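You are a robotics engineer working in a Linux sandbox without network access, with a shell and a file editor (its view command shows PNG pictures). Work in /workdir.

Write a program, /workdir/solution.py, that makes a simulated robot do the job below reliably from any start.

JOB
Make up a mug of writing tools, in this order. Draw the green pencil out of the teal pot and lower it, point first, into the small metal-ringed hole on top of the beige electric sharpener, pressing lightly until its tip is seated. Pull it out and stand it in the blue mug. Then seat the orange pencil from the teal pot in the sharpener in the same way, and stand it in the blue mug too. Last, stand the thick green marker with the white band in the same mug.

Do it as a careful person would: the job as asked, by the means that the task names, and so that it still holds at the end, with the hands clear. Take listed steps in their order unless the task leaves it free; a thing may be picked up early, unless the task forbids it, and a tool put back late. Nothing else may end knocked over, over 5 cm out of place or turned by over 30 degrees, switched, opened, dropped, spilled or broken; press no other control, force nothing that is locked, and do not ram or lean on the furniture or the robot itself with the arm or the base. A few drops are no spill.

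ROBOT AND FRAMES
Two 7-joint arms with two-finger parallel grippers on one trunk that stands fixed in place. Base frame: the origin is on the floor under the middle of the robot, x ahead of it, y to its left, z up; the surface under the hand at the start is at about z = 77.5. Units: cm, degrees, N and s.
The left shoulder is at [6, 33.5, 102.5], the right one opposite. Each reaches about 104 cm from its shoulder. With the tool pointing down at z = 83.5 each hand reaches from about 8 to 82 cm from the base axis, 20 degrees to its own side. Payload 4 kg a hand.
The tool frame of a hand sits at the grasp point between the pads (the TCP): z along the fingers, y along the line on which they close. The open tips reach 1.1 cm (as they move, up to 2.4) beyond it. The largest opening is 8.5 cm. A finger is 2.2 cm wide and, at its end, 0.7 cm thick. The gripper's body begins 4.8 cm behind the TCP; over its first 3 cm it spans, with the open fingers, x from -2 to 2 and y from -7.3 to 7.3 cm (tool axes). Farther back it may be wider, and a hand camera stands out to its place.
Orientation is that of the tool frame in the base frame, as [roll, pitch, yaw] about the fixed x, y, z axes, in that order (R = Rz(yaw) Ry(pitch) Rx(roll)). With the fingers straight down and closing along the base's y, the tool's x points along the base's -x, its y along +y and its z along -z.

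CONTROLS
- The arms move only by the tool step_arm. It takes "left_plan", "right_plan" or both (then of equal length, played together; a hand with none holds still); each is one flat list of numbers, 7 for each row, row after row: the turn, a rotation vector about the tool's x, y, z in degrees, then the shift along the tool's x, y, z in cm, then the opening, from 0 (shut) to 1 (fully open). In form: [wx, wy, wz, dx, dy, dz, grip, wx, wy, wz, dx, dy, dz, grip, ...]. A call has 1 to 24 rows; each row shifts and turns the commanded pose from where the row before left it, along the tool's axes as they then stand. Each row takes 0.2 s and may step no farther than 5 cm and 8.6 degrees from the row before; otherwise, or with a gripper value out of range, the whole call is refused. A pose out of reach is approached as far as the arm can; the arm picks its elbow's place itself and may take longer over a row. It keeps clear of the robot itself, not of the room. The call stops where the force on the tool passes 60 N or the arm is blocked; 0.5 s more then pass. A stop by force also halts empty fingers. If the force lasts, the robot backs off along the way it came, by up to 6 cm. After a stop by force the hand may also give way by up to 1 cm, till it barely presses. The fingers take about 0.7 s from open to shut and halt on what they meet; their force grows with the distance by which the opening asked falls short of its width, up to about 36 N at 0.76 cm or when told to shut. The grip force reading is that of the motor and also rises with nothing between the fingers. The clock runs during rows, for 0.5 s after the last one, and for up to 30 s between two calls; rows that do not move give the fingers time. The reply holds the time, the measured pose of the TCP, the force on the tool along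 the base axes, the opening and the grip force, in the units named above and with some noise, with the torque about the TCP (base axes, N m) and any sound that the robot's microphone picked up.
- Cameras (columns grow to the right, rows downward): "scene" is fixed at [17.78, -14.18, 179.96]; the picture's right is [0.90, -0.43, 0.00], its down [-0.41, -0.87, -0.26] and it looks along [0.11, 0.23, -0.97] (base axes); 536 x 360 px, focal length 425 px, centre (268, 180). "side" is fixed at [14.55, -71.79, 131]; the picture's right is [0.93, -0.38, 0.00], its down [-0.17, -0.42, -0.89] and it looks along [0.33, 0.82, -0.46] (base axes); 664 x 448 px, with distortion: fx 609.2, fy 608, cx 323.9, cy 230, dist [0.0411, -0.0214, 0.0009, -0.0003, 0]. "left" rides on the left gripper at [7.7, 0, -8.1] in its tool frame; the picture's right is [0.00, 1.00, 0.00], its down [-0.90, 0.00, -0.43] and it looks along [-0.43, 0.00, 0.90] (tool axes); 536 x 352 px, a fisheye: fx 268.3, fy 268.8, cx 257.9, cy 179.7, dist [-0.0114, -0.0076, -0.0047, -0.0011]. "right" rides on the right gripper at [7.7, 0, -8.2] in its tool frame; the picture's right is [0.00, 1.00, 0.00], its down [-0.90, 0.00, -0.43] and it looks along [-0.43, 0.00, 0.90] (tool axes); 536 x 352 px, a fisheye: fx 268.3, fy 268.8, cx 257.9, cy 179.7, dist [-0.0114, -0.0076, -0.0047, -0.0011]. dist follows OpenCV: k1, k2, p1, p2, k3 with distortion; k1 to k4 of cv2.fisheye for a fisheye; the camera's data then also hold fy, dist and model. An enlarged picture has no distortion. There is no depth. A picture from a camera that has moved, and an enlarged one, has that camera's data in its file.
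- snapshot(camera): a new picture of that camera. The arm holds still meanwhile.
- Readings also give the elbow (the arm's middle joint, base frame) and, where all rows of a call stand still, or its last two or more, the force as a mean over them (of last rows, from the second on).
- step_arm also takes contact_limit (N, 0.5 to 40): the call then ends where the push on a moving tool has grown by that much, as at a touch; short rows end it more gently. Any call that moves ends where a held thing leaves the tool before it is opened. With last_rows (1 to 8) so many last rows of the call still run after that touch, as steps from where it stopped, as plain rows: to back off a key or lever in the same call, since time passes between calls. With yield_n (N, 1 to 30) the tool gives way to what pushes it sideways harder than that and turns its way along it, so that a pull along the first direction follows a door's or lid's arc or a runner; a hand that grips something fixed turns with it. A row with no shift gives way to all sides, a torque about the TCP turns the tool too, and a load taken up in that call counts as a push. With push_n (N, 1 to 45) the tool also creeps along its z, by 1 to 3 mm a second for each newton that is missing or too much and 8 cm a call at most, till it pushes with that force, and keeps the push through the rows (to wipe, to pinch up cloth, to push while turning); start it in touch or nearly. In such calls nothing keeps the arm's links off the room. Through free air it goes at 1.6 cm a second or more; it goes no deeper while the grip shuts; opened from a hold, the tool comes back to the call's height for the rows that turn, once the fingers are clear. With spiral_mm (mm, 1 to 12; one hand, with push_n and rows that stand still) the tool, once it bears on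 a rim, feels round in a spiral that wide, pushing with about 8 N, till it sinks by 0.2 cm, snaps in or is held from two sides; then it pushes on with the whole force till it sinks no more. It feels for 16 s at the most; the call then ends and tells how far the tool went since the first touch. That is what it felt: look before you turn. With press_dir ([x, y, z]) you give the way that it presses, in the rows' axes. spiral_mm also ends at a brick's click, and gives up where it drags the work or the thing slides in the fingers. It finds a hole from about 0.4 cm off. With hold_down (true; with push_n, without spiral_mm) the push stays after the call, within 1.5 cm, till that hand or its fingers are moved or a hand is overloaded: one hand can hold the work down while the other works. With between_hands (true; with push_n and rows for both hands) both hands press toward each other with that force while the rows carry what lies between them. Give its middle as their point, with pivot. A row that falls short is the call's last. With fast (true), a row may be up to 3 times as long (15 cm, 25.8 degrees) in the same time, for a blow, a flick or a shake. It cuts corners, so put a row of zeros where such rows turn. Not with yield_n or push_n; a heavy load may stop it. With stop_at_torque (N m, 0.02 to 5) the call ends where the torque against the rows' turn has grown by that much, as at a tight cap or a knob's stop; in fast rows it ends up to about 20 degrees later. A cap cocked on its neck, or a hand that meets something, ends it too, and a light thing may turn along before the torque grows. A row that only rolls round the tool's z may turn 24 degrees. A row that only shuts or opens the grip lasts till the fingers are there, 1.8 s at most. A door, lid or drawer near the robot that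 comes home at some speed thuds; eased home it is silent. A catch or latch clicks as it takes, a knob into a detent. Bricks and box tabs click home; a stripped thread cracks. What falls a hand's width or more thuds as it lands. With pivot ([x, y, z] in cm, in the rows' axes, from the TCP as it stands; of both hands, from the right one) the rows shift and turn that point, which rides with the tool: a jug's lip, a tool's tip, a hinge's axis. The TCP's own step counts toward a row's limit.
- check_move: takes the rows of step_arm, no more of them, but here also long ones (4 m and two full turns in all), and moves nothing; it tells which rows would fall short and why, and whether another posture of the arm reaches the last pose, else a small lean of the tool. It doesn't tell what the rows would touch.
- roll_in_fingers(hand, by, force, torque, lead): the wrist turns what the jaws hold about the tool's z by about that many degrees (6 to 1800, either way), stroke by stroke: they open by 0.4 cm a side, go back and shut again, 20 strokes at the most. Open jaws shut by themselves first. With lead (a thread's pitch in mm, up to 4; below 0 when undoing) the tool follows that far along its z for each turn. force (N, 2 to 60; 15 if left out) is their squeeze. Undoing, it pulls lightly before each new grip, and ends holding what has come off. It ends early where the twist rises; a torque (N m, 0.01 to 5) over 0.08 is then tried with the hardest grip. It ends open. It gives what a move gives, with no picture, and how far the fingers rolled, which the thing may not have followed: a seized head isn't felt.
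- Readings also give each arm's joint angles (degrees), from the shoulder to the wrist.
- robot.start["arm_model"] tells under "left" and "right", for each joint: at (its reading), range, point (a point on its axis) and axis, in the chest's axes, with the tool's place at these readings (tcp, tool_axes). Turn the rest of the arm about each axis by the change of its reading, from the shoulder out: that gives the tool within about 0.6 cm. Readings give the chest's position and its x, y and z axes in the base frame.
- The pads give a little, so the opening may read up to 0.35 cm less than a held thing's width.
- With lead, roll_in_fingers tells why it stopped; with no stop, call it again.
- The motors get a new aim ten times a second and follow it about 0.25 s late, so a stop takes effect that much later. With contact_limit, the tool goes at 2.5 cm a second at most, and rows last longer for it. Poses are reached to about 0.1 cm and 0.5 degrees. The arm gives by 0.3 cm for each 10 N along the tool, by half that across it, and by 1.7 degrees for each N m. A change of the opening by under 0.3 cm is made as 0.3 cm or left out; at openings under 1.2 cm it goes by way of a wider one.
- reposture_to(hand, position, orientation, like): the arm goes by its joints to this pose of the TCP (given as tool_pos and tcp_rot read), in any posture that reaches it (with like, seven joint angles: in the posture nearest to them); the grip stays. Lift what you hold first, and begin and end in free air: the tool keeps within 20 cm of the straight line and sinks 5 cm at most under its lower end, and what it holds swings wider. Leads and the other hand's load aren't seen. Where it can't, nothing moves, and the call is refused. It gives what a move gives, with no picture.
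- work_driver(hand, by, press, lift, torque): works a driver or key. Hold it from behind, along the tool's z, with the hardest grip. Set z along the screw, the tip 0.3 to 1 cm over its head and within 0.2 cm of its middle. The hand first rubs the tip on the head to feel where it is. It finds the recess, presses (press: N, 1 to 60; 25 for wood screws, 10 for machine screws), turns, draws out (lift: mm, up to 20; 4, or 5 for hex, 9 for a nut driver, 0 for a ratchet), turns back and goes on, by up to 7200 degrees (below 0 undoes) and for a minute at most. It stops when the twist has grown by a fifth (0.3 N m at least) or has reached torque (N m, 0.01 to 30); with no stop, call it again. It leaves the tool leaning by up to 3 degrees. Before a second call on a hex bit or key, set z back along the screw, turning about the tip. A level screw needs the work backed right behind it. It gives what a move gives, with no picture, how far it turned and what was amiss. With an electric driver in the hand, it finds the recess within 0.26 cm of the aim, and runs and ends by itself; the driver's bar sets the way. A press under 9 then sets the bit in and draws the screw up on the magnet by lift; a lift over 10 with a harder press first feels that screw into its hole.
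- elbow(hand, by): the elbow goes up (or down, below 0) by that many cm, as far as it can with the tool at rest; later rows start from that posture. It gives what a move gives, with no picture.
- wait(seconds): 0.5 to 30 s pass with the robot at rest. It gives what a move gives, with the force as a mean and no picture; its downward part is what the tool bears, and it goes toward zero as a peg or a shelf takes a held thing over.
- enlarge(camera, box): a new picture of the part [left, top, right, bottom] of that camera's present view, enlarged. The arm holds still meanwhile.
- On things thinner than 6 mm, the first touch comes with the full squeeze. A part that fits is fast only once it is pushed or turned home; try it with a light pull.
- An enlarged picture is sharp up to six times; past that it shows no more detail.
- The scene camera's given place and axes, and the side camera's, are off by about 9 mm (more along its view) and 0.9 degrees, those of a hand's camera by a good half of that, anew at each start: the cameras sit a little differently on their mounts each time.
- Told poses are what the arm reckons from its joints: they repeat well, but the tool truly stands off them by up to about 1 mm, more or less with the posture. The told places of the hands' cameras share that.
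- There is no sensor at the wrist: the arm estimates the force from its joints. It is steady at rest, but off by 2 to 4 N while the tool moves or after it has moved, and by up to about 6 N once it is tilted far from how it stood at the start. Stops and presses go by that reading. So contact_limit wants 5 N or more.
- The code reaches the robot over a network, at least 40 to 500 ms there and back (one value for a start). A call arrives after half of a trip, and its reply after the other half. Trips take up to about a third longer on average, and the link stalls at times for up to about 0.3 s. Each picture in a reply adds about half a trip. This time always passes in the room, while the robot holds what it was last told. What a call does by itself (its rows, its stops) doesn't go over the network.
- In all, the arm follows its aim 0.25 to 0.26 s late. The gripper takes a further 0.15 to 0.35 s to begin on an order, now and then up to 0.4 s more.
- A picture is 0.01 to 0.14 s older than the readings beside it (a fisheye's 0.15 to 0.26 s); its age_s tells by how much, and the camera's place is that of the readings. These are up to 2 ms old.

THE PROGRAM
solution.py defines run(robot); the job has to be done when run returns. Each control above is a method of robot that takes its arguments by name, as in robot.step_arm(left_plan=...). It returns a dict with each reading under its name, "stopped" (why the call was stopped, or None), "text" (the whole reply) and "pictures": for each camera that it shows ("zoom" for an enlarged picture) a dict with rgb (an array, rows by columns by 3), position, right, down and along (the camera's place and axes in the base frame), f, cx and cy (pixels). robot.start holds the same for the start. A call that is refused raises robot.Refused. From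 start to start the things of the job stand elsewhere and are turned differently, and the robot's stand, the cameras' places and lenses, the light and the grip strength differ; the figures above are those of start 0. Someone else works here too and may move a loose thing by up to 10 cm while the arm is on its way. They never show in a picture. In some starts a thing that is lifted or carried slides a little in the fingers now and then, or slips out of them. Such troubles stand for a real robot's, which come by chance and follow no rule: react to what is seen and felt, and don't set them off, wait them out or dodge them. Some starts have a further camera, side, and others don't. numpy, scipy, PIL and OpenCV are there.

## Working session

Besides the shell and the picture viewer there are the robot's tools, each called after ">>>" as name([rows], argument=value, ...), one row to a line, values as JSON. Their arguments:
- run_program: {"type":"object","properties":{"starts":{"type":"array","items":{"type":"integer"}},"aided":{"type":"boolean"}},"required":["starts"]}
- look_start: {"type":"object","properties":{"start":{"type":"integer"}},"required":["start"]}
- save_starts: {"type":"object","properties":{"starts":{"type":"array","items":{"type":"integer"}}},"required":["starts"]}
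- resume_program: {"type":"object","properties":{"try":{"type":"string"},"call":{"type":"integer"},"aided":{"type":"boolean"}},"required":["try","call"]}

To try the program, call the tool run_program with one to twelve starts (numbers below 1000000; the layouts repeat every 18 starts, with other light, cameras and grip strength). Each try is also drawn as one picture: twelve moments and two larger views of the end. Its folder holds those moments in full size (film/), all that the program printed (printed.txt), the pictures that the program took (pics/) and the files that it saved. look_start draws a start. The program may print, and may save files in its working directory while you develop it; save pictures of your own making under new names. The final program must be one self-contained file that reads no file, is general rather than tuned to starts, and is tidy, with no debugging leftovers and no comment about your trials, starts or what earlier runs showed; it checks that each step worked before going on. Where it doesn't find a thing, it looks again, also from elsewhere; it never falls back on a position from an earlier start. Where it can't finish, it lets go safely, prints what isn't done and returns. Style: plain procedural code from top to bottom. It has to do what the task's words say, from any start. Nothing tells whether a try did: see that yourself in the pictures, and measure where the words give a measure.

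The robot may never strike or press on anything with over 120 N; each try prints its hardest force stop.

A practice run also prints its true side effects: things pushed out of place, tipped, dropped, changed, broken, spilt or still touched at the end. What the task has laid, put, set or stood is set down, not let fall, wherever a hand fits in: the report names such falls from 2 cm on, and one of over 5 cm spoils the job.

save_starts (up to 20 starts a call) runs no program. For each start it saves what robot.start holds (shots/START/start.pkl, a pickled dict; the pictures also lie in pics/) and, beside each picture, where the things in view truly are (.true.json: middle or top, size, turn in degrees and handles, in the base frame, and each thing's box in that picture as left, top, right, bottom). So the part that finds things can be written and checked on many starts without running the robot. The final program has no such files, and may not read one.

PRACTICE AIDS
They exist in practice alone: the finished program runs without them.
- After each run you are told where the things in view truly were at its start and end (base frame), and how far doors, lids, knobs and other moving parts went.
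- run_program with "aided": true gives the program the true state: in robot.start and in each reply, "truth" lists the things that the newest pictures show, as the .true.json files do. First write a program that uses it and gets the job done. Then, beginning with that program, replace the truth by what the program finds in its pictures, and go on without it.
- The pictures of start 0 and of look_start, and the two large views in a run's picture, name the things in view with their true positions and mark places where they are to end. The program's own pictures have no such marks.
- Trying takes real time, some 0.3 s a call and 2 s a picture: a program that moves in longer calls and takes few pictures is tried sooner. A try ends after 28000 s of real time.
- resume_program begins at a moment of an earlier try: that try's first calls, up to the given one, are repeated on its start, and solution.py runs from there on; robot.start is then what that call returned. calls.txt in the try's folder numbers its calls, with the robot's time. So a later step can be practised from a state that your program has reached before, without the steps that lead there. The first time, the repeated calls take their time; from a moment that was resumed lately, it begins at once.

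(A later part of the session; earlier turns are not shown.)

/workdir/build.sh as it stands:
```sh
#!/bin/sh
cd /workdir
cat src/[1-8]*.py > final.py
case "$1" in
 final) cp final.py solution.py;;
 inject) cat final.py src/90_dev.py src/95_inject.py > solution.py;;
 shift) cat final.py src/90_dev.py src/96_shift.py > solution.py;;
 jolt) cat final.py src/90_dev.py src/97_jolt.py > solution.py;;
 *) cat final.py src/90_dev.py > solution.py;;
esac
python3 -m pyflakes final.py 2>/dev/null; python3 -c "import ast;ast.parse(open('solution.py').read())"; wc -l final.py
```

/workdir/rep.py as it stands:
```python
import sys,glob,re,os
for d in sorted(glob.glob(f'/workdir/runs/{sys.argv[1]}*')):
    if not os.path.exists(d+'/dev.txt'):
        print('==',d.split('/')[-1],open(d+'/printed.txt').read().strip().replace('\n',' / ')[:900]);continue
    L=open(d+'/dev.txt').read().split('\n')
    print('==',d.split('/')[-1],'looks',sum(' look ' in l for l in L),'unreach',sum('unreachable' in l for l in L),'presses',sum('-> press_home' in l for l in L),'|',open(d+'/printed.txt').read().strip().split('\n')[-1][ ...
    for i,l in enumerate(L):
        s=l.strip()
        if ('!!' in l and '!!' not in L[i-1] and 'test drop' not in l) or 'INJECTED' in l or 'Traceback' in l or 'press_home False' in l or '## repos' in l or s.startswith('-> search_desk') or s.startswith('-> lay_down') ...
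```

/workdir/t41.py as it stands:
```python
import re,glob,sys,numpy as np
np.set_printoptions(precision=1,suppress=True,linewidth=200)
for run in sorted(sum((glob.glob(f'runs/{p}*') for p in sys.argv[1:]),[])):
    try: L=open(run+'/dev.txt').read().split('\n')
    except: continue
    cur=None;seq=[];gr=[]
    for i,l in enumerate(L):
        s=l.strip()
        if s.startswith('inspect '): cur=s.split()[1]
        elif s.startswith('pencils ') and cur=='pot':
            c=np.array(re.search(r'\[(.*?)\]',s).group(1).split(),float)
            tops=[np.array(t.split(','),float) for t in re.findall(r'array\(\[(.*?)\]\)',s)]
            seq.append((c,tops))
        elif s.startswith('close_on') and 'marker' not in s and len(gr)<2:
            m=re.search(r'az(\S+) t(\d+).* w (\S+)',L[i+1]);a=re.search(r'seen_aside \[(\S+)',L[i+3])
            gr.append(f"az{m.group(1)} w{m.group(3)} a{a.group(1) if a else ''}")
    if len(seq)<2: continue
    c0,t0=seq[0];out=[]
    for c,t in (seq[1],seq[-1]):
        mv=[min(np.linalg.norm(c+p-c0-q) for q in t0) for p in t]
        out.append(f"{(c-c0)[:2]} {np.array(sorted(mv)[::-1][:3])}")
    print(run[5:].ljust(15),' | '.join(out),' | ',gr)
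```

>>> run_program(starts=[7218,7219,7220,7221,7222,7223,7224,7225,7226])

```text
start 7218: the program ran to its end; ended at 389 s after 323 calls; force stops 0; side effects: none; picture: runs/020_start7218/film.png
truly, at the start (base frame, cm): pencil middle [43.7, -7.0, 86.7], turned -36.0 degrees; mug blue top [28.3, 31.7, 78.2], turned -10.0 degrees; pencil middle [43.7, -3.0, 86.7], turned 36.0 degrees; marker middle [39.0, -15.5, 78.2], turned 180.0 degrees; pencil middle [40.0, -8.2, 86.7], turned -108.0 degrees; pencil middle [37.6, -5.0, 86.7], turned 180.0 degrees; pencil middle [40.0, -1.8, 86.7], turned 108.0 degrees; teal pencil pot middle [41.0, -5.0, 82.5], turned 180.0 degrees; time card middle [55.5, -22.5, 77.5], turned -87.0 degrees; gift certificate middle [55.5, -8.0, 77.5], turned -92.0 degrees; index card middle [55.5, 6.5, 77.5], turned -90.0 degrees; store receipt middle [55.5, 20.5, 77.5], turned -88.0 degrees; mug middle [30.1, 31.4, 82.2], turned -10.0 degrees; seal embosser lever middle [74.1, 12.0, 83.8], turned to -0.0 degrees (shut 0.0, open 11.0); pencil middle [51.8, -43.0, 77.8], turned 2.0 degrees; pencil middle [55.2, -43.0, 77.8], turned 178.0 degrees
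truly, at the end (base frame, cm): pencil middle [29.9, 34.4, 86.9], turned 11.0 degrees; mug blue top [28.3, 31.7, 78.2], turned -10.0 degrees; pencil middle [31.3, 30.8, 86.9], turned 47.0 degrees; marker middle [26.7, 30.0, 84.7], turned 76.0 degrees; parcel middle [37.0, -58.0, 81.0], turned -95.0 degrees; out tray middle [39.0, 74.0, 79.0], turned 0.0 degrees; pencil middle [51.8, -43.0, 77.8], turned 2.0 degrees; pencil middle [55.2, -43.0, 77.8], turned 178.0 degrees; pen middle [58.2, -43.0, 77.9], turned 0.0 degrees; thick envelope middle [58.0, 69.0, 77.8], turned -94.0 degrees
truly, parts that move: seal embosser lever turns from 0 (shut) to 11 (open) degrees: -0 at the start, -0 to -0 on the way, -0 at the end; adding machine clear key slides from 0 (shut) to 3 (open) mm: -0 at the start, -0 to -0 on the way, -0 at the end; adding machine four key slides from 0 (shut) to 3 (open) mm: -0 at the start, -0 to -0 on the way, -0 at the end; adding machine seven key slides from 0 (shut) to 3 (open) mm: -0 at the start, -0 to -0 on the way, -0 at the end; hole punch lever turns from 0 (shut) to 11 (open) degrees: -0 at the start, -0 to -0 on the way, -0 at the end; adding machine zero key slides from 0 (shut) to 3 (open) mm: -0 at the start, -0 to -0 on the way, -0 at the end
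Both pencils were seated in the sharpener, and all three things stand in the mug.

start 7219: the program ran to its end; ended at 428 s after 349 calls; force stops 0; side effects: none; picture: runs/020_start7219/film.png
truly, at the start (base frame, cm): pencil middle [38.7, -7.0, 86.7], turned -36.0 degrees; pencil sharpener hole top [70.0, -3.0, 82.5], turned -90.0 degrees; mug blue top [23.6, 12.3, 78.2], turned 75.0 degrees; pencil middle [38.7, -3.0, 86.7], turned 36.0 degrees; marker middle [34.0, -15.5, 78.2], turned 180.0 degrees; pencil middle [35.0, -1.8, 86.7], turned 108.0 degrees; pencil middle [32.6, -5.0, 86.7], turned 180.0 degrees; pencil middle [35.0, -8.2, 86.7], turned -108.0 degrees; time card middle [50.5, -22.5, 77.5], turned -87.0 degrees; index card middle [50.5, 6.5, 77.5], turned -90.0 degrees; store receipt middle [50.5, 20.5, 77.5], turned -88.0 degrees; teal pencil pot middle [36.0, -5.0, 82.5], turned 180.0 degrees; mug middle [24.1, 14.0, 82.2], turned 75.0 degrees; pencil middle [46.8, -43.0, 77.8], turned 2.0 degrees; adding machine clear key middle [63.4, -37.4, 80.2], slid to -0.0 (shut 0.0, open 0.3); pencil middle [50.2, -43.0, 77.8], turned 178.0 degrees
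truly, at the end (base frame, cm): pencil middle [20.4, 12.4, 86.9], turned 64.0 degrees; pencil sharpener hole top [70.0, -3.0, 82.5], turned -90.0 degrees; mug blue top [23.6, 12.3, 78.2], turned 75.0 degrees; pencil middle [21.9, 9.7, 86.9], turned 72.0 degrees; marker middle [25.7, 13.2, 84.7], turned 114.0 degrees; pencil middle [46.8, -43.0, 77.8], turned 2.0 degrees; pencil middle [50.2, -43.0, 77.8], turned 178.0 degrees; pen middle [53.2, -43.0, 77.9], turned 0.0 degrees; out tray middle [34.0, 74.0, 79.0], turned 0.0 degrees; parcel middle [32.0, -58.0, 81.0], turned -95.0 degrees; thick envelope middle [53.0, 69.0, 77.8], turned -94.0 degrees; adding machine zero key middle [63.4, -40.5, 80.2], slid to -0.0 (shut 0.0, open 0.3); adding machine clear key middle [63.4, -37.4, 80.2], slid to -0.0 (shut 0.0, open 0.3); adding machine three key middle [66.4, -43.6, 80.9], slid to -0.0 (shut 0.0, open 0.3); adding machine total key middle [66.4, -46.7, 80.9], slid to -0.0 (shut 0.0, open 0.3); adding machine two key middle [66.4, -40.5, 80.9], slid to -0.0 (shut 0.0, open 0.3)
truly, parts that move: adding machine clear key slides from 0 (shut) to 3 (open) mm: -0 at the start, -0 to -0 on the way, -0 at the end; adding machine zero key slides from 0 (shut) to 3 (open) mm: -0 at the start, -0 to -0 on the way, -0 at the end; adding machine one key slides from 0 (shut) to 3 (open) mm: -0 at the start, -0 to -0 on the way, -0 at the end; adding machine two key slides from 0 (shut) to 3 (open) mm: -0 at the start, -0 to -0 on the way, -0 at the end; adding machine three key slides from 0 (shut) to 3 (open) mm: -0 at the start, -0 to -0 on the way, -0 at the end; adding machine total key slides from 0 (shut) to 3 (open) mm: -0 at the start, -0 to -0 on the way, -0 at the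 end; adding machine five key slides from 0 (shut) to 3 (open) mm: -0 at the start, -0 to -0 on the way, -0 at the end; adding machine four key slides from 0 (shut) to 3 (open) mm: -0 at the start, -0 to -0 on the way, -0 at the end
Both pencils were seated in the sharpener, and all three things stand in the mug.

start 7220: the program ran to its end; ended at 437 s after 332 calls; force stops 0; side effects: none; picture: runs/020_start7220/film.png
truly, at the start (base frame, cm): pencil middle [38.7, -12.0, 86.7], turned -36.0 degrees; pencil sharpener hole top [70.0, -8.0, 82.5], turned -90.0 degrees; mug blue top [28.2, 15.2, 78.2], turned 36.0 degrees; pencil middle [38.7, -8.0, 86.7], turned 36.0 degrees; marker middle [34.0, -20.5, 78.2], turned 180.0 degrees; pencil middle [35.0, -6.8, 86.7], turned 108.0 degrees; pencil middle [34.9, -13.2, 86.7], turned -108.0 degrees; mug middle [29.7, 16.2, 82.2], turned 36.0 degrees; store receipt middle [50.5, 15.5, 77.5], turned -88.0 degrees; pencil middle [32.6, -10.0, 86.7], turned 180.0 degrees; index card middle [50.5, 1.5, 77.5], turned -90.0 degrees; seal embosser lever middle [69.1, 7.0, 83.8], turned to -0.0 degrees (shut 0.0, open 11.0); teal pencil pot middle [36.0, -10.0, 82.5], turned 180.0 degrees; hole punch lever middle [68.4, 22.0, 83.3], turned to -0.0 degrees (shut 0.0, open 11.0); expense card middle [50.5, 30.0, 77.5], turned -93.0 degrees; time card middle [50.5, -27.5, 77.5], turned -87.0 degrees
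truly, at the end (base frame, cm): pencil middle [25.1, 15.3, 86.9], turned 63.0 degrees; pencil sharpener hole top [70.0, -8.0, 82.5], turned -90.0 degrees; mug blue top [28.2, 15.2, 78.2], turned 36.0 degrees; pencil middle [27.1, 12.2, 86.9], turned 44.0 degrees; marker middle [30.3, 16.2, 84.7], turned 111.0 degrees; pencil middle [46.8, -48.0, 77.8], turned 2.0 degrees; pencil middle [50.2, -48.0, 77.8], turned 178.0 degrees; out tray middle [34.0, 69.0, 79.0], turned 0.0 degrees; pen middle [53.2, -48.0, 77.9], turned 0.0 degrees; thick envelope middle [53.0, 64.0, 77.8], turned -94.0 degrees; adding machine zero key middle [63.4, -45.5, 80.2], slid to -0.0 (shut 0.0, open 0.3); adding machine clear key middle [63.4, -42.4, 80.2], slid to -0.0 (shut 0.0, open 0.3); adding machine two key middle [66.4, -45.5, 80.9], slid to -0.0 (shut 0.0, open 0.3); adding machine one key middle [66.4, -42.4, 80.9], slid to -0.0 (shut 0.0, open 0.3); adding machine three key middle [66.4, -48.6, 80.9], slid to -0.0 (shut 0.0, open 0.3); parcel middle [32.0, -63.0, 81.0], turned -95.0 degrees
truly, parts that move: seal embosser lever turns from 0 (shut) to 11 (open) degrees: -0 at the start, -0 to -0 on the way, -0 at the end; hole punch lever turns from 0 (shut) to 11 (open) degrees: -0 at the start, -0 to -0 on the way, -0 at the end; adding machine seven key slides from 0 (shut) to 3 (open) mm: -0 at the start, -0 to -0 on the way, -0 at the end; adding machine four key slides from 0 (shut) to 3 (open) mm: -0 at the start, -0 to -0 on the way, -0 at the end; adding machine one key slides from 0 (shut) to 3 (open) mm: -0 at the start, -0 to -0 on the way, -0 at the end; adding machine clear key slides from 0 (shut) to 3 (open) mm: -0 at the start, -0 to -0 on the way, -0 at the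 end; adding machine zero key slides from 0 (shut) to 3 (open) mm: -0 at the start, -0 to -0 on the way, -0 at the end; adding machine two key slides from 0 (shut) to 3 (open) mm: -0 at the start, -0 to -0 on the way, -0 at the end
Both pencils were seated in the sharpener, and all three things stand in the mug.

start 7221: the program ran to its end; ended at 470 s after 309 calls; force stops 0; side effects: none; picture: runs/020_start7221/film.png
truly, at the start (base frame, cm): pencil middle [38.7, -7.0, 86.7], turned -36.0 degrees; pencil sharpener hole top [70.0, -3.0, 82.5], turned -90.0 degrees; mug blue top [33.1, 29.9, 78.2], turned -102.0 degrees; pencil middle [38.7, -3.0, 86.7], turned 36.0 degrees; marker middle [34.0, -15.5, 78.2], turned 180.0 degrees; pencil middle [35.0, -1.8, 86.7], turned 108.0 degrees; pencil middle [35.0, -8.2, 86.7], turned -108.0 degrees; pencil middle [32.6, -5.0, 86.7], turned 180.0 degrees; index card middle [50.5, 6.5, 77.5], turned -90.0 degrees; store receipt middle [50.5, 20.5, 77.5], turned -88.0 degrees; teal pencil pot middle [36.0, -5.0, 82.5], turned 180.0 degrees; mug middle [32.7, 28.1, 82.2], turned -102.0 degrees; time card middle [50.5, -22.5, 77.5], turned -87.0 degrees; seal embosser lever middle [69.1, 12.0, 83.8], turned to -0.0 degrees (shut 0.0, open 11.0); gift certificate middle [50.5, -8.0, 77.5], turned -92.0 degrees; hole punch lever middle [68.3, 27.0, 83.3], turned to -0.0 degrees (shut 0.0, open 11.0)
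truly, at the end (base frame, cm): pencil middle [35.2, 32.3, 86.9], turned 8.0 degrees; pencil sharpener hole top [70.0, -3.0, 82.5], turned -90.0 degrees; mug blue top [33.1, 29.9, 78.2], turned -102.0 degrees; pencil middle [31.1, 32.4, 86.9], turned 17.0 degrees; marker middle [33.7, 27.7, 84.7], turned 79.0 degrees; pencil middle [46.8, -43.0, 77.8], turned 2.0 degrees; pencil middle [50.2, -43.0, 77.8], turned 178.0 degrees; pen middle [53.2, -43.0, 77.9], turned 0.0 degrees; parcel middle [32.0, -58.0, 81.0], turned -95.0 degrees; out tray middle [34.0, 74.0, 79.0], turned 0.0 degrees; thick envelope middle [53.0, 69.0, 77.8], turned -94.0 degrees; adding machine zero key middle [63.4, -40.4, 80.2], slid to -0.0 (shut 0.0, open 0.3); adding machine clear key middle [63.4, -37.3, 80.2], slid to -0.0 (shut 0.0, open 0.3); adding machine three key middle [66.4, -43.6, 80.9], slid to -0.0 (shut 0.0, open 0.3); adding machine total key middle [66.4, -46.7, 80.9], slid to -0.0 (shut 0.0, open 0.3); adding machine two key middle [66.4, -40.5, 80.9], slid to -0.0 (shut 0.0, open 0.3)
truly, parts that move: seal embosser lever turns from 0 (shut) to 11 (open) degrees: -0 at the start, -0 to -0 on the way, -0 at the end; hole punch lever turns from 0 (shut) to 11 (open) degrees: -0 at the start, -0 to -0 on the way, -0 at the end; adding machine clear key slides from 0 (shut) to 3 (open) mm: -0 at the start, -0 to -0 on the way, -0 at the end; adding machine four key slides from 0 (shut) to 3 (open) mm: -0 at the start, -0 to -0 on the way, -0 at the end; adding machine one key slides from 0 (shut) to 3 (open) mm: -0 at the start, -0 to -0 on the way, -0 at the end; adding machine seven key slides from 0 (shut) to 3 (open) mm: -0 at the start, -0 to -0 on the way, -0 at the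 end; stapler lever turns from 0 (shut) to 11 (open) degrees: -0 at the start, -0 to -0 on the way, -0 at the end; adding machine zero key slides from 0 (shut) to 3 (open) mm: -0 at the start, -0 to -0 on the way, -0 at the end
Both pencils were seated in the sharpener, and all three things stand in the mug.

start 7222: the program ran to its end; ended at 430 s after 313 calls; force stops 0; side effects: none; picture: runs/020_start7222/film.png
truly, at the start (base frame, cm): pencil middle [38.7, -7.0, 86.7], turned -36.0 degrees; pencil sharpener hole top [70.0, -3.0, 82.5], turned -90.0 degrees; mug blue top [36.9, 7.7, 78.2], turned -167.0 degrees; pencil middle [38.7, -3.0, 86.7], turned 36.0 degrees; marker middle [34.0, -15.5, 78.2], turned 180.0 degrees; store receipt middle [50.5, 20.5, 77.5], turned -88.0 degrees; hole punch lever middle [68.4, 27.0, 83.3], turned to -0.0 degrees (shut 0.0, open 11.0); seal embosser lever middle [69.1, 12.0, 83.8], turned to -0.0 degrees (shut 0.0, open 11.0); mug middle [35.2, 7.3, 82.2], turned -167.0 degrees; index card middle [50.5, 6.5, 77.5], turned -90.0 degrees; expense card middle [50.5, 35.0, 77.5], turned -93.0 degrees; pencil middle [35.0, -1.8, 86.7], turned 108.0 degrees; pencil middle [35.0, -8.2, 86.7], turned -108.0 degrees; hole punch middle [68.3, 27.0, 81.2], turned -90.0 degrees; seal embosser middle [68.3, 12.0, 82.5], turned -90.0 degrees; pencil middle [32.6, -5.0, 86.7], turned 180.0 degrees
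truly, at the end (base frame, cm): pencil middle [35.6, 10.6, 86.9], turned 74.0 degrees; pencil sharpener hole top [70.0, -3.0, 82.5], turned -90.0 degrees; mug blue top [36.9, 7.7, 78.2], turned -167.0 degrees; pencil middle [33.8, 7.2, 86.9], turned 31.0 degrees; marker middle [38.6, 6.1, 84.7], turned 110.0 degrees; pencil middle [46.8, -43.0, 77.8], turned 2.0 degrees; pencil middle [50.2, -43.0, 77.8], turned 178.0 degrees; pen middle [53.2, -43.0, 77.9], turned 0.0 degrees; out tray middle [34.0, 74.0, 79.0], turned 0.0 degrees; parcel middle [32.0, -58.0, 81.0], turned -95.0 degrees; thick envelope middle [53.0, 69.0, 77.8], turned -94.0 degrees; adding machine zero key middle [63.4, -40.5, 80.2], slid to -0.0 (shut 0.0, open 0.3); adding machine clear key middle [63.4, -37.4, 80.2], slid to -0.0 (shut 0.0, open 0.3); adding machine three key middle [66.4, -43.6, 80.9], slid to -0.0 (shut 0.0, open 0.3); adding machine total key middle [66.4, -46.7, 80.9], slid to -0.0 (shut 0.0, open 0.3); adding machine two key middle [66.4, -40.5, 80.9], slid to -0.0 (shut 0.0, open 0.3)
truly, parts that move: hole punch lever turns from 0 (shut) to 11 (open) degrees: -0 at the start, -0 to -0 on the way, -0 at the end; seal embosser lever turns from 0 (shut) to 11 (open) degrees: -0 at the start, -0 to -0 on the way, -0 at the end; adding machine four key slides from 0 (shut) to 3 (open) mm: -0 at the start, -0 to -0 on the way, -0 at the end; adding machine one key slides from 0 (shut) to 3 (open) mm: -0 at the start, -0 to -0 on the way, -0 at the end; adding machine seven key slides from 0 (shut) to 3 (open) mm: -0 at the start, -0 to -0 on the way, -0 at the end; adding machine clear key slides from 0 (shut) to 3 (open) mm: -0 at the start, -0 to -0 on the way, -0 at the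 end; adding machine zero key slides from 0 (shut) to 3 (open) mm: -0 at the start, -0 to -0 on the way, -0 at the end; adding machine three key slides from 0 (shut) to 3 (open) mm: -0 at the start, -0 to -0 on the way, -0 at the end
Both pencils were seated in the sharpener, and all three things stand in the mug.

start 7223: the program ran to its end; ended at 429 s after 338 calls; force stops 0; side effects: none; picture: runs/020_start7223/film.png
truly, at the start (base frame, cm): pencil middle [38.7, -2.0, 86.7], turned -36.0 degrees; pencil sharpener hole top [70.0, 2.0, 82.5], turned -90.0 degrees; mug blue top [30.6, 11.7, 78.2], turned 78.0 degrees; pencil middle [38.7, 2.0, 86.7], turned 36.0 degrees; marker middle [34.0, -10.5, 78.2], turned 180.0 degrees; pencil middle [35.0, 3.2, 86.7], turned 108.0 degrees; mug middle [31.0, 13.4, 82.2], turned 78.0 degrees; pencil middle [32.6, 0.0, 86.7], turned 180.0 degrees; pencil middle [35.0, -3.2, 86.7], turned -108.0 degrees; store receipt middle [50.5, 25.5, 77.5], turned -88.0 degrees; index card middle [50.5, 11.5, 77.5], turned -90.0 degrees; teal pencil pot middle [36.0, 0.0, 82.5], turned 180.0 degrees; time card middle [50.5, -17.5, 77.5], turned -87.0 degrees; expense card middle [50.5, 40.0, 77.5], turned -93.0 degrees; seal embosser lever middle [69.1, 17.0, 83.8], turned to -0.0 degrees (shut 0.0, open 11.0); pencil middle [46.8, -38.0, 77.8], turned 2.0 degrees
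truly, at the end (base frame, cm): pencil middle [28.6, 9.3, 86.9], turned 95.0 degrees; pencil sharpener hole top [70.0, 2.0, 82.5], turned -90.0 degrees; mug blue top [30.6, 11.7, 78.2], turned 78.0 degrees; pencil middle [28.7, 14.2, 86.9], turned 80.0 degrees; marker middle [32.7, 12.9, 84.7], turned 121.0 degrees; parcel middle [32.0, -53.0, 81.0], turned -95.0 degrees; pencil middle [46.8, -38.0, 77.8], turned 2.0 degrees; pencil middle [50.2, -38.0, 77.8], turned 178.0 degrees; pen middle [53.2, -38.0, 77.9], turned 0.0 degrees; thick envelope middle [53.0, 74.0, 77.8], turned -94.0 degrees; out tray middle [34.0, 79.0, 79.0], turned 0.0 degrees; adding machine total key middle [66.4, -41.7, 80.9], slid to -0.0 (shut 0.0, open 0.3); fuel receipt middle [51.0, 54.0, 77.5], turned -86.0 degrees; adding machine zero key middle [63.4, -35.5, 80.2], slid to -0.0 (shut 0.0, open 0.3); adding machine three key middle [66.4, -38.6, 80.9], slid to -0.0 (shut 0.0, open 0.3); adding machine two key middle [66.4, -35.5, 80.9], slid to -0.0 (shut 0.0, open 0.3)
truly, parts that move: seal embosser lever turns from 0 (shut) to 11 (open) degrees: -0 at the start, -0 to -0 on the way, -0 at the end; adding machine clear key slides from 0 (shut) to 3 (open) mm: -0 at the start, -0 to -0 on the way, -0 at the end; adding machine zero key slides from 0 (shut) to 3 (open) mm: -0 at the start, -0 to -0 on the way, -0 at the end; adding machine one key slides from 0 (shut) to 3 (open) mm: -0 at the start, -0 to -0 on the way, -0 at the end; adding machine two key slides from 0 (shut) to 3 (open) mm: -0 at the start, -0 to -0 on the way, -0 at the end; adding machine three key slides from 0 (shut) to 3 (open) mm: -0 at the start, -0 to -0 on the way, -0 at the end; adding machine total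 key slides from 0 (shut) to 3 (open) mm: -0 at the start, -0 to -0 on the way, -0 at the end; adding machine four key slides from 0 (shut) to 3 (open) mm: -0 at the start, -0 to -0 on the way, -0 at the end
Both pencils were seated in the sharpener, and all three things stand in the mug.

start 7224: the program ran to its end; ended at 405 s after 334 calls; force stops 0; side effects: none; picture: runs/020_start7224/film.png
truly, at the start (base frame, cm): pencil middle [38.7, -7.0, 86.7], turned -36.0 degrees; pencil sharpener hole top [70.0, -3.0, 82.5], turned -90.0 degrees; mug blue top [37.2, 38.5, 78.2], turned -37.0 degrees; pencil middle [38.7, -3.0, 86.7], turned 36.0 degrees; marker middle [34.0, -15.5, 78.2], turned 180.0 degrees; pencil middle [35.0, -1.8, 86.7], turned 108.0 degrees; pencil middle [35.0, -8.2, 86.7], turned -108.0 degrees; pencil middle [32.6, -5.0, 86.7], turned 180.0 degrees; store receipt middle [50.5, 20.5, 77.5], turned -88.0 degrees; index card middle [50.5, 6.5, 77.5], turned -90.0 degrees; teal pencil pot middle [36.0, -5.0, 82.5], turned 180.0 degrees; time card middle [50.5, -22.5, 77.5], turned -87.0 degrees; mug middle [38.6, 37.4, 82.2], turned -37.0 degrees; seal embosser lever middle [69.1, 12.0, 83.8], turned to -0.0 degrees (shut 0.0, open 11.0); expense card middle [50.5, 35.0, 77.5], turned -93.0 degrees; hole punch lever middle [68.4, 27.0, 83.3], turned to -0.0 degrees (shut 0.0, open 11.0)
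truly, at the end (base frame, cm): pencil middle [34.1, 39.1, 86.9], turned -4.0 degrees; pencil sharpener hole top [70.0, -3.0, 82.5], turned -90.0 degrees; mug blue top [37.2, 38.5, 78.2], turned -37.0 degrees; pencil middle [35.8, 35.7, 86.9], turned 30.0 degrees; marker middle [39.5, 38.4, 84.7], turned 86.0 degrees; pencil middle [46.8, -43.0, 77.8], turned 2.0 degrees; pencil middle [50.2, -43.0, 77.8], turned 178.0 degrees; pen middle [53.2, -43.0, 77.9], turned 0.0 degrees; out tray middle [34.0, 74.0, 79.0], turned 0.0 degrees; parcel middle [32.0, -58.0, 81.0], turned -95.0 degrees; thick envelope middle [53.0, 69.0, 77.8], turned -94.0 degrees; adding machine zero key middle [63.4, -40.5, 80.2], slid to -0.0 (shut 0.0, open 0.3); adding machine clear key middle [63.4, -37.4, 80.2], slid to -0.0 (shut 0.0, open 0.3); adding machine three key middle [66.4, -43.6, 80.9], slid to -0.0 (shut 0.0, open 0.3); adding machine total key middle [66.4, -46.7, 80.9], slid to -0.0 (shut 0.0, open 0.3); adding machine two key middle [66.4, -40.5, 80.9], slid to -0.0 (shut 0.0, open 0.3)
truly, parts that move: seal embosser lever turns from 0 (shut) to 11 (open) degrees: -0 at the start, -0 to -0 on the way, -0 at the end; hole punch lever turns from 0 (shut) to 11 (open) degrees: -0 at the start, -0 to -0 on the way, -0 at the end; adding machine clear key slides from 0 (shut) to 3 (open) mm: -0 at the start, -0 to -0 on the way, -0 at the end; adding machine one key slides from 0 (shut) to 3 (open) mm: -0 at the start, -0 to -0 on the way, -0 at the end; adding machine four key slides from 0 (shut) to 3 (open) mm: -0 at the start, -0 to -0 on the way, -0 at the end; adding machine seven key slides from 0 (shut) to 3 (open) mm: -0 at the start, -0 to -0 on the way, -0 at the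 end; stapler lever turns from 0 (shut) to 11 (open) degrees: -0 at the start, -0 to -0 on the way, -0 at the end; adding machine zero key slides from 0 (shut) to 3 (open) mm: -0 at the start, -0 to -0 on the way, -0 at the end
Both pencils were seated in the sharpener, and all three things stand in the mug.

start 7225: the program ran to its end; ended at 398 s after 311 calls; force stops 0; side effects: none; picture: runs/020_start7225/film.png
truly, at the start (base frame, cm): pencil middle [38.7, -12.0, 86.7], turned -36.0 degrees; pencil sharpener hole top [70.0, -8.0, 82.5], turned -90.0 degrees; mug blue top [31.1, 19.5, 78.2], turned -132.0 degrees; pencil middle [38.7, -8.0, 86.7], turned 36.0 degrees; marker middle [34.0, -20.5, 78.2], turned 180.0 degrees; pencil middle [34.9, -13.2, 86.7], turned -108.0 degrees; pencil middle [35.0, -6.8, 86.7], turned 108.0 degrees; time card middle [50.5, -27.5, 77.5], turned -87.0 degrees; pencil middle [32.6, -10.0, 86.7], turned 180.0 degrees; mug middle [29.9, 18.2, 82.2], turned -132.0 degrees; store receipt middle [50.5, 15.5, 77.5], turned -88.0 degrees; index card middle [50.5, 1.5, 77.5], turned -90.0 degrees; teal pencil pot middle [36.0, -10.0, 82.5], turned 180.0 degrees; gift certificate middle [50.5, -13.0, 77.5], turned -92.0 degrees; seal embosser lever middle [69.1, 7.0, 83.8], turned to -0.0 degrees (shut 0.0, open 11.0); adding machine clear key middle [63.4, -42.4, 80.2], slid to -0.0 (shut 0.0, open 0.3)
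truly, at the end (base frame, cm): pencil middle [28.0, 19.8, 86.9], turned 61.0 degrees; pencil sharpener hole top [70.0, -8.0, 82.5], turned -90.0 degrees; mug blue top [31.1, 19.5, 78.2], turned -132.0 degrees; pencil middle [30.2, 16.4, 86.9], turned 40.0 degrees; marker middle [33.2, 20.5, 84.7], turned 111.0 degrees; pencil middle [46.8, -48.0, 77.8], turned 2.0 degrees; out tray middle [34.0, 69.0, 79.0], turned 0.0 degrees; pencil middle [50.2, -48.0, 77.8], turned 178.0 degrees; pen middle [53.2, -48.0, 77.9], turned 0.0 degrees; thick envelope middle [53.0, 64.0, 77.8], turned -94.0 degrees; adding machine zero key middle [63.4, -45.5, 80.2], slid to -0.0 (shut 0.0, open 0.3); adding machine clear key middle [63.4, -42.4, 80.2], slid to -0.0 (shut 0.0, open 0.3); adding machine two key middle [66.4, -45.5, 80.9], slid to -0.0 (shut 0.0, open 0.3); parcel middle [32.0, -63.0, 81.0], turned -95.0 degrees; adding machine one key middle [66.4, -42.4, 80.9], slid to -0.0 (shut 0.0, open 0.3); adding machine three key middle [66.4, -48.6, 80.9], slid to -0.0 (shut 0.0, open 0.3)
truly, parts that move: seal embosser lever turns from 0 (shut) to 11 (open) degrees: -0 at the start, -0 to -0 on the way, -0 at the end; adding machine clear key slides from 0 (shut) to 3 (open) mm: -0 at the start, -0 to -0 on the way, -0 at the end; adding machine one key slides from 0 (shut) to 3 (open) mm: -0 at the start, -0 to -0 on the way, -0 at the end; adding machine zero key slides from 0 (shut) to 3 (open) mm: -0 at the start, -0 to -0 on the way, -0 at the end; adding machine seven key slides from 0 (shut) to 3 (open) mm: -0 at the start, -0 to -0 on the way, -0 at the end; adding machine four key slides from 0 (shut) to 3 (open) mm: -0 at the start, -0 to -0 on the way, -0 at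 the end; hole punch lever turns from 0 (shut) to 11 (open) degrees: -0 at the start, -0 to -0 on the way, -0 at the end; adding machine two key slides from 0 (shut) to 3 (open) mm: -0 at the start, -0 to -0 on the way, -0 at the end
Both pencils were seated in the sharpener, and all three things stand in the mug.

start 7226: the program ran to its end; ended at 398 s after 316 calls; force stops 0; side effects: none; picture: runs/020_start7226/film.png
truly, at the start (base frame, cm): pencil middle [38.7, -7.0, 86.7], turned -36.0 degrees; pencil sharpener hole top [70.0, -3.0, 82.5], turned -90.0 degrees; mug blue top [30.8, 26.5, 78.2], turned 154.0 degrees; pencil middle [38.7, -3.0, 86.7], turned 36.0 degrees; marker middle [34.0, -15.5, 78.2], turned 180.0 degrees; pencil middle [35.0, -8.2, 86.7], turned -108.0 degrees; pencil middle [32.6, -5.0, 86.7], turned 180.0 degrees; pencil middle [35.0, -1.8, 86.7], turned 108.0 degrees; teal pencil pot middle [36.0, -5.0, 82.5], turned 180.0 degrees; time card middle [50.5, -22.5, 77.5], turned -87.0 degrees; mug middle [29.2, 27.3, 82.2], turned 154.0 degrees; gift certificate middle [50.5, -8.0, 77.5], turned -92.0 degrees; store receipt middle [50.5, 20.5, 77.5], turned -88.0 degrees; index card middle [50.5, 6.5, 77.5], turned -90.0 degrees; seal embosser lever middle [69.1, 12.0, 83.8], turned to -0.0 degrees (shut 0.0, open 11.0); hole punch lever middle [68.4, 27.0, 83.3], turned to -0.0 degrees (shut 0.0, open 11.0)
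truly, at the end (base frame, cm): pencil middle [27.6, 26.6, 86.9], turned 63.0 degrees; pencil sharpener hole top [70.0, -3.0, 82.5], turned -90.0 degrees; mug blue top [30.8, 26.5, 78.2], turned 154.0 degrees; pencil middle [29.9, 23.5, 86.9], turned 43.0 degrees; marker middle [33.1, 27.0, 84.7], turned 100.0 degrees; pencil middle [46.8, -43.0, 77.8], turned 2.0 degrees; pencil middle [50.2, -43.0, 77.8], turned 178.0 degrees; pen middle [53.2, -43.0, 77.9], turned 0.0 degrees; parcel middle [32.0, -58.0, 81.0], turned -95.0 degrees; out tray middle [34.0, 74.0, 79.0], turned 0.0 degrees; thick envelope middle [53.0, 69.0, 77.8], turned -94.0 degrees; adding machine zero key middle [63.4, -40.5, 80.2], slid to -0.0 (shut 0.0, open 0.3); adding machine clear key middle [63.4, -37.4, 80.2], slid to -0.0 (shut 0.0, open 0.3); adding machine three key middle [66.4, -43.6, 80.9], slid to -0.0 (shut 0.0, open 0.3); adding machine total key middle [66.4, -46.7, 80.9], slid to -0.0 (shut 0.0, open 0.3); adding machine two key middle [66.4, -40.5, 80.9], slid to -0.0 (shut 0.0, open 0.3)
truly, parts that move: seal embosser lever turns from 0 (shut) to 11 (open) degrees: -0 at the start, -0 to -0 on the way, -0 at the end; hole punch lever turns from 0 (shut) to 11 (open) degrees: -0 at the start, -0 to -0 on the way, -0 at the end; adding machine clear key slides from 0 (shut) to 3 (open) mm: -0 at the start, -0 to -0 on the way, -0 at the end; adding machine four key slides from 0 (shut) to 3 (open) mm: -0 at the start, -0 to -0 on the way, -0 at the end; adding machine one key slides from 0 (shut) to 3 (open) mm: -0 at the start, -0 to -0 on the way, -0 at the end; adding machine seven key slides from 0 (shut) to 3 (open) mm: -0 at the start, -0 to -0 on the way, -0 at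 the end; adding machine zero key slides from 0 (shut) to 3 (open) mm: -0 at the start, -0 to -0 on the way, -0 at the end; adding machine three key slides from 0 (shut) to 3 (open) mm: -0 at the start, -0 to -0 on the way, -0 at the end
Both pencils were seated in the sharpener, and all three things stand in the mug.
```

```bash
cd /workdir && python3 rep.py 020 && python3 t41.py 020 | cut -c1-150
```

```text
== 020_start7218 looks 65 unreach 3 presses 2 | Both pencils were seated in the sharpener, and all three things stand 
   308 -> search_desk [[39.09 -8.6  78.25] [-0. -1.  0.]]
   328 -> take_lying True
== 020_start7219 looks 73 unreach 1 presses 2 | Both pencils were seated in the sharpener, and all three things stand 
   328 -> search_desk [[33.93 -8.81 78.25] [-0. -1.  0.]]
   347 -> take_lying True
== 020_start7220 looks 65 unreach 1 presses 2 | Both pencils were seated in the sharpener, and all three things stand 
   318 -> search_desk [[ 34.07 -13.7   78.25] [-0. -1.  0.]]
   338 -> take_lying True
== 020_start7221 looks 63 unreach 1 presses 2 | Both pencils were seated in the sharpener, and all three things stand 
   292 -> search_desk [[33.97 -8.84 78.25] [-0. -1.  0.]]
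   312 -> take_lying True
== 020_start7222 looks 63 unreach 1 presses 2 | Both pencils were seated in the sharpener, and all three things stand 
   298 -> search_desk [[34.03 -8.84 78.25] [-0. -1.  0.]]
   317 -> take_lying True
== 020_start7223 looks 69 unreach 1 presses 2 | Both pencils were seated in the sharpener, and all three things stand 
   322 -> search_desk [[34.   -3.74 78.25] [-0. -1.  0.]]
   341 -> take_lying True
== 020_start7224 looks 67 unreach 1 presses 2 | Both pencils were seated in the sharpener, and all three things stand 
   312 -> search_desk [[34.18 -8.73 78.25] [-0. -1.  0.]]
   332 -> take_lying True
== 020_start7225 looks 63 unreach 1 presses 2 | Both pencils were seated in the sharpener, and all three things stand 
   296 -> search_desk [[ 34.16 -13.71  78.25] [-0. -1.  0.]]
   315 -> take_lying True
== 020_start7226 looks 63 unreach 1 presses 2 | Both pencils were seated in the sharpener, and all three things stand 
   299 -> search_desk [[34.12 -8.79 78.25] [-0. -1.  0.]]
   319 -> take_lying True
020_start7218   [-0.2  0.1] [0.1 0.1 0.1] | [-0.3  0.1] [0.1 0.  0. ]  |  ['az63 w0.79 a', 'az102 w0.68 a']
020_start7219   [-0.2  0. ] [0.1 0.1 0.1] | [-0.2  0.1] [0. 0. 0.]  |  ['az60 w0.77 a', 'az106 w0.68 a']
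020_start7220   [-0.1  0.1] [0.1 0.1 0.1] | [-0.1  0.1] [0.1 0.1 0. ]  |  ['az59 w0.81 a', 'az136 w0.76 a']
020_start7221   [-0.3  0.1] [0.2 0.1 0. ] | [-0.3  0.2] [0.1 0.  0. ]  |  ['az60 w0.79 a', 'az105 w0.68 a']
020_start7222   [-0.1  0.1] [0.1 0.1 0. ] | [-0.2  0. ] [0.1 0.1 0. ]  |  ['az60 w0.78 a', 'az135 w0.78 a']
020_start7223   [-0.   0.1] [0.1 0.1 0.1] | [-0.1  0.1] [0.1 0.1 0. ]  |  ['az60 w0.81 a', 'az135 w0.75 a']
020_start7224   [0.  0.2] [0.1 0.1 0.1] | [-0.1  0.2] [0.1 0.1 0.1]  |  ['az60 w0.81 a', 'az136 w0.81 a']
020_start7225   [-0.  -0.1] [0.1 0.1 0. ] | [-0.1  0. ] [0.1 0.1 0. ]  |  ['az59 w0.76 a', 'az136 w0.76 a']
020_start7226   [-0.1  0.1] [0.1 0.  0. ] | [-0.3  0.1] [0.1 0.1 0. ]  |  ['az60 w0.76 a', 'az136 w0.76 a']
```

View /workdir/runs/020_start7221/film.png

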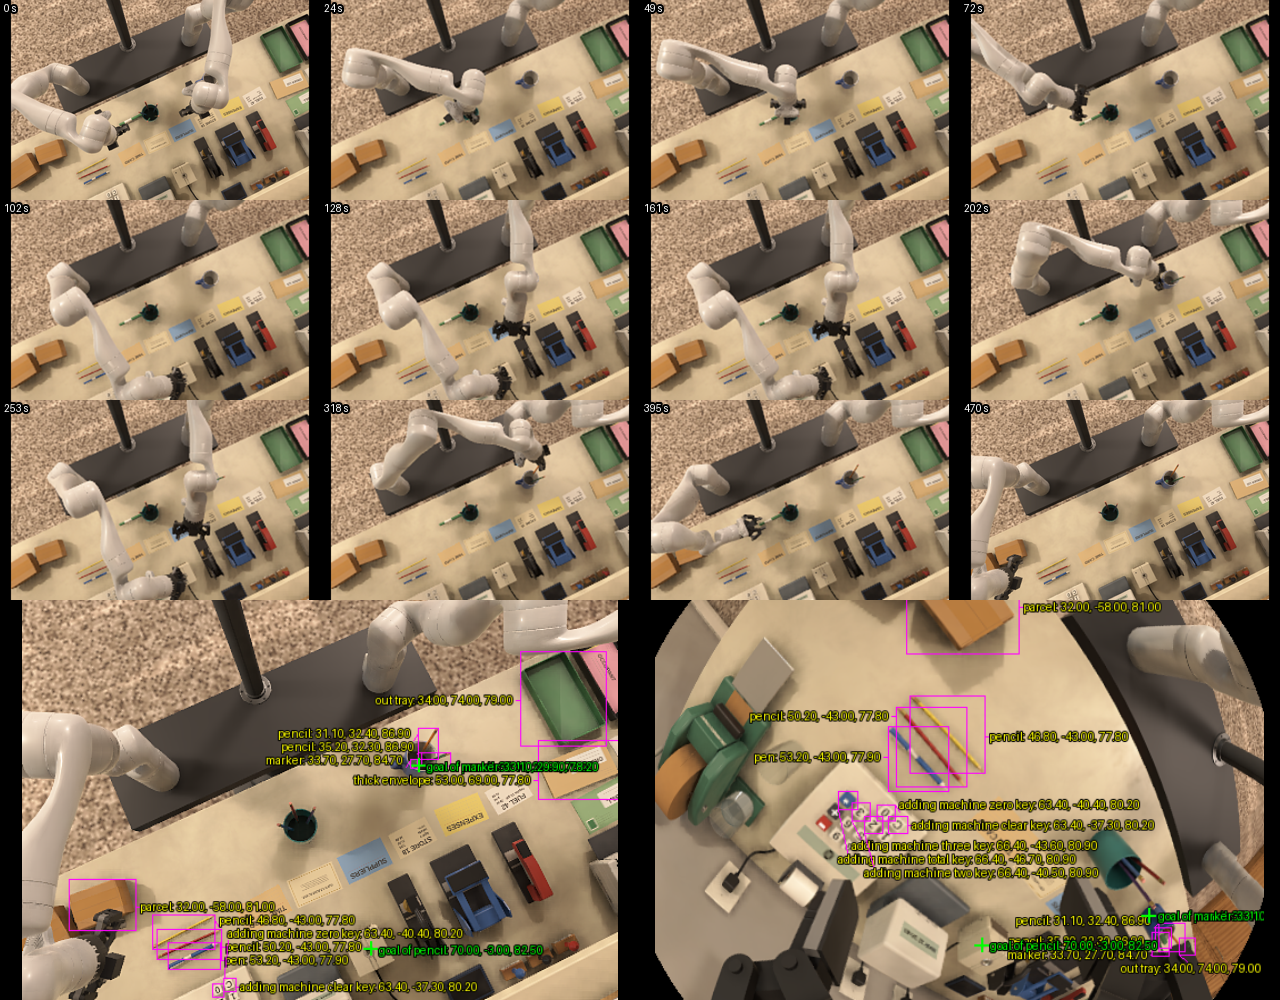

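```bash
cd /workdir && ./build.sh final && python3 lint.py && grep -n -i -E "open\(|pickle|truth|debug|start[0-9]|todo|trial|tried before" solution.py; awk 'length>120' solution.py | wc -l; md5sum solution.py final.py
```

```text
1402 final.py
unused top []
swap_hands undefined set() unused set() shadows {'worker', 'watcher'}
0
7cb34748e17cf1f0a3d0526098242c61  solution.py
7cb34748e17cf1f0a3d0526098242c61  final.py
```

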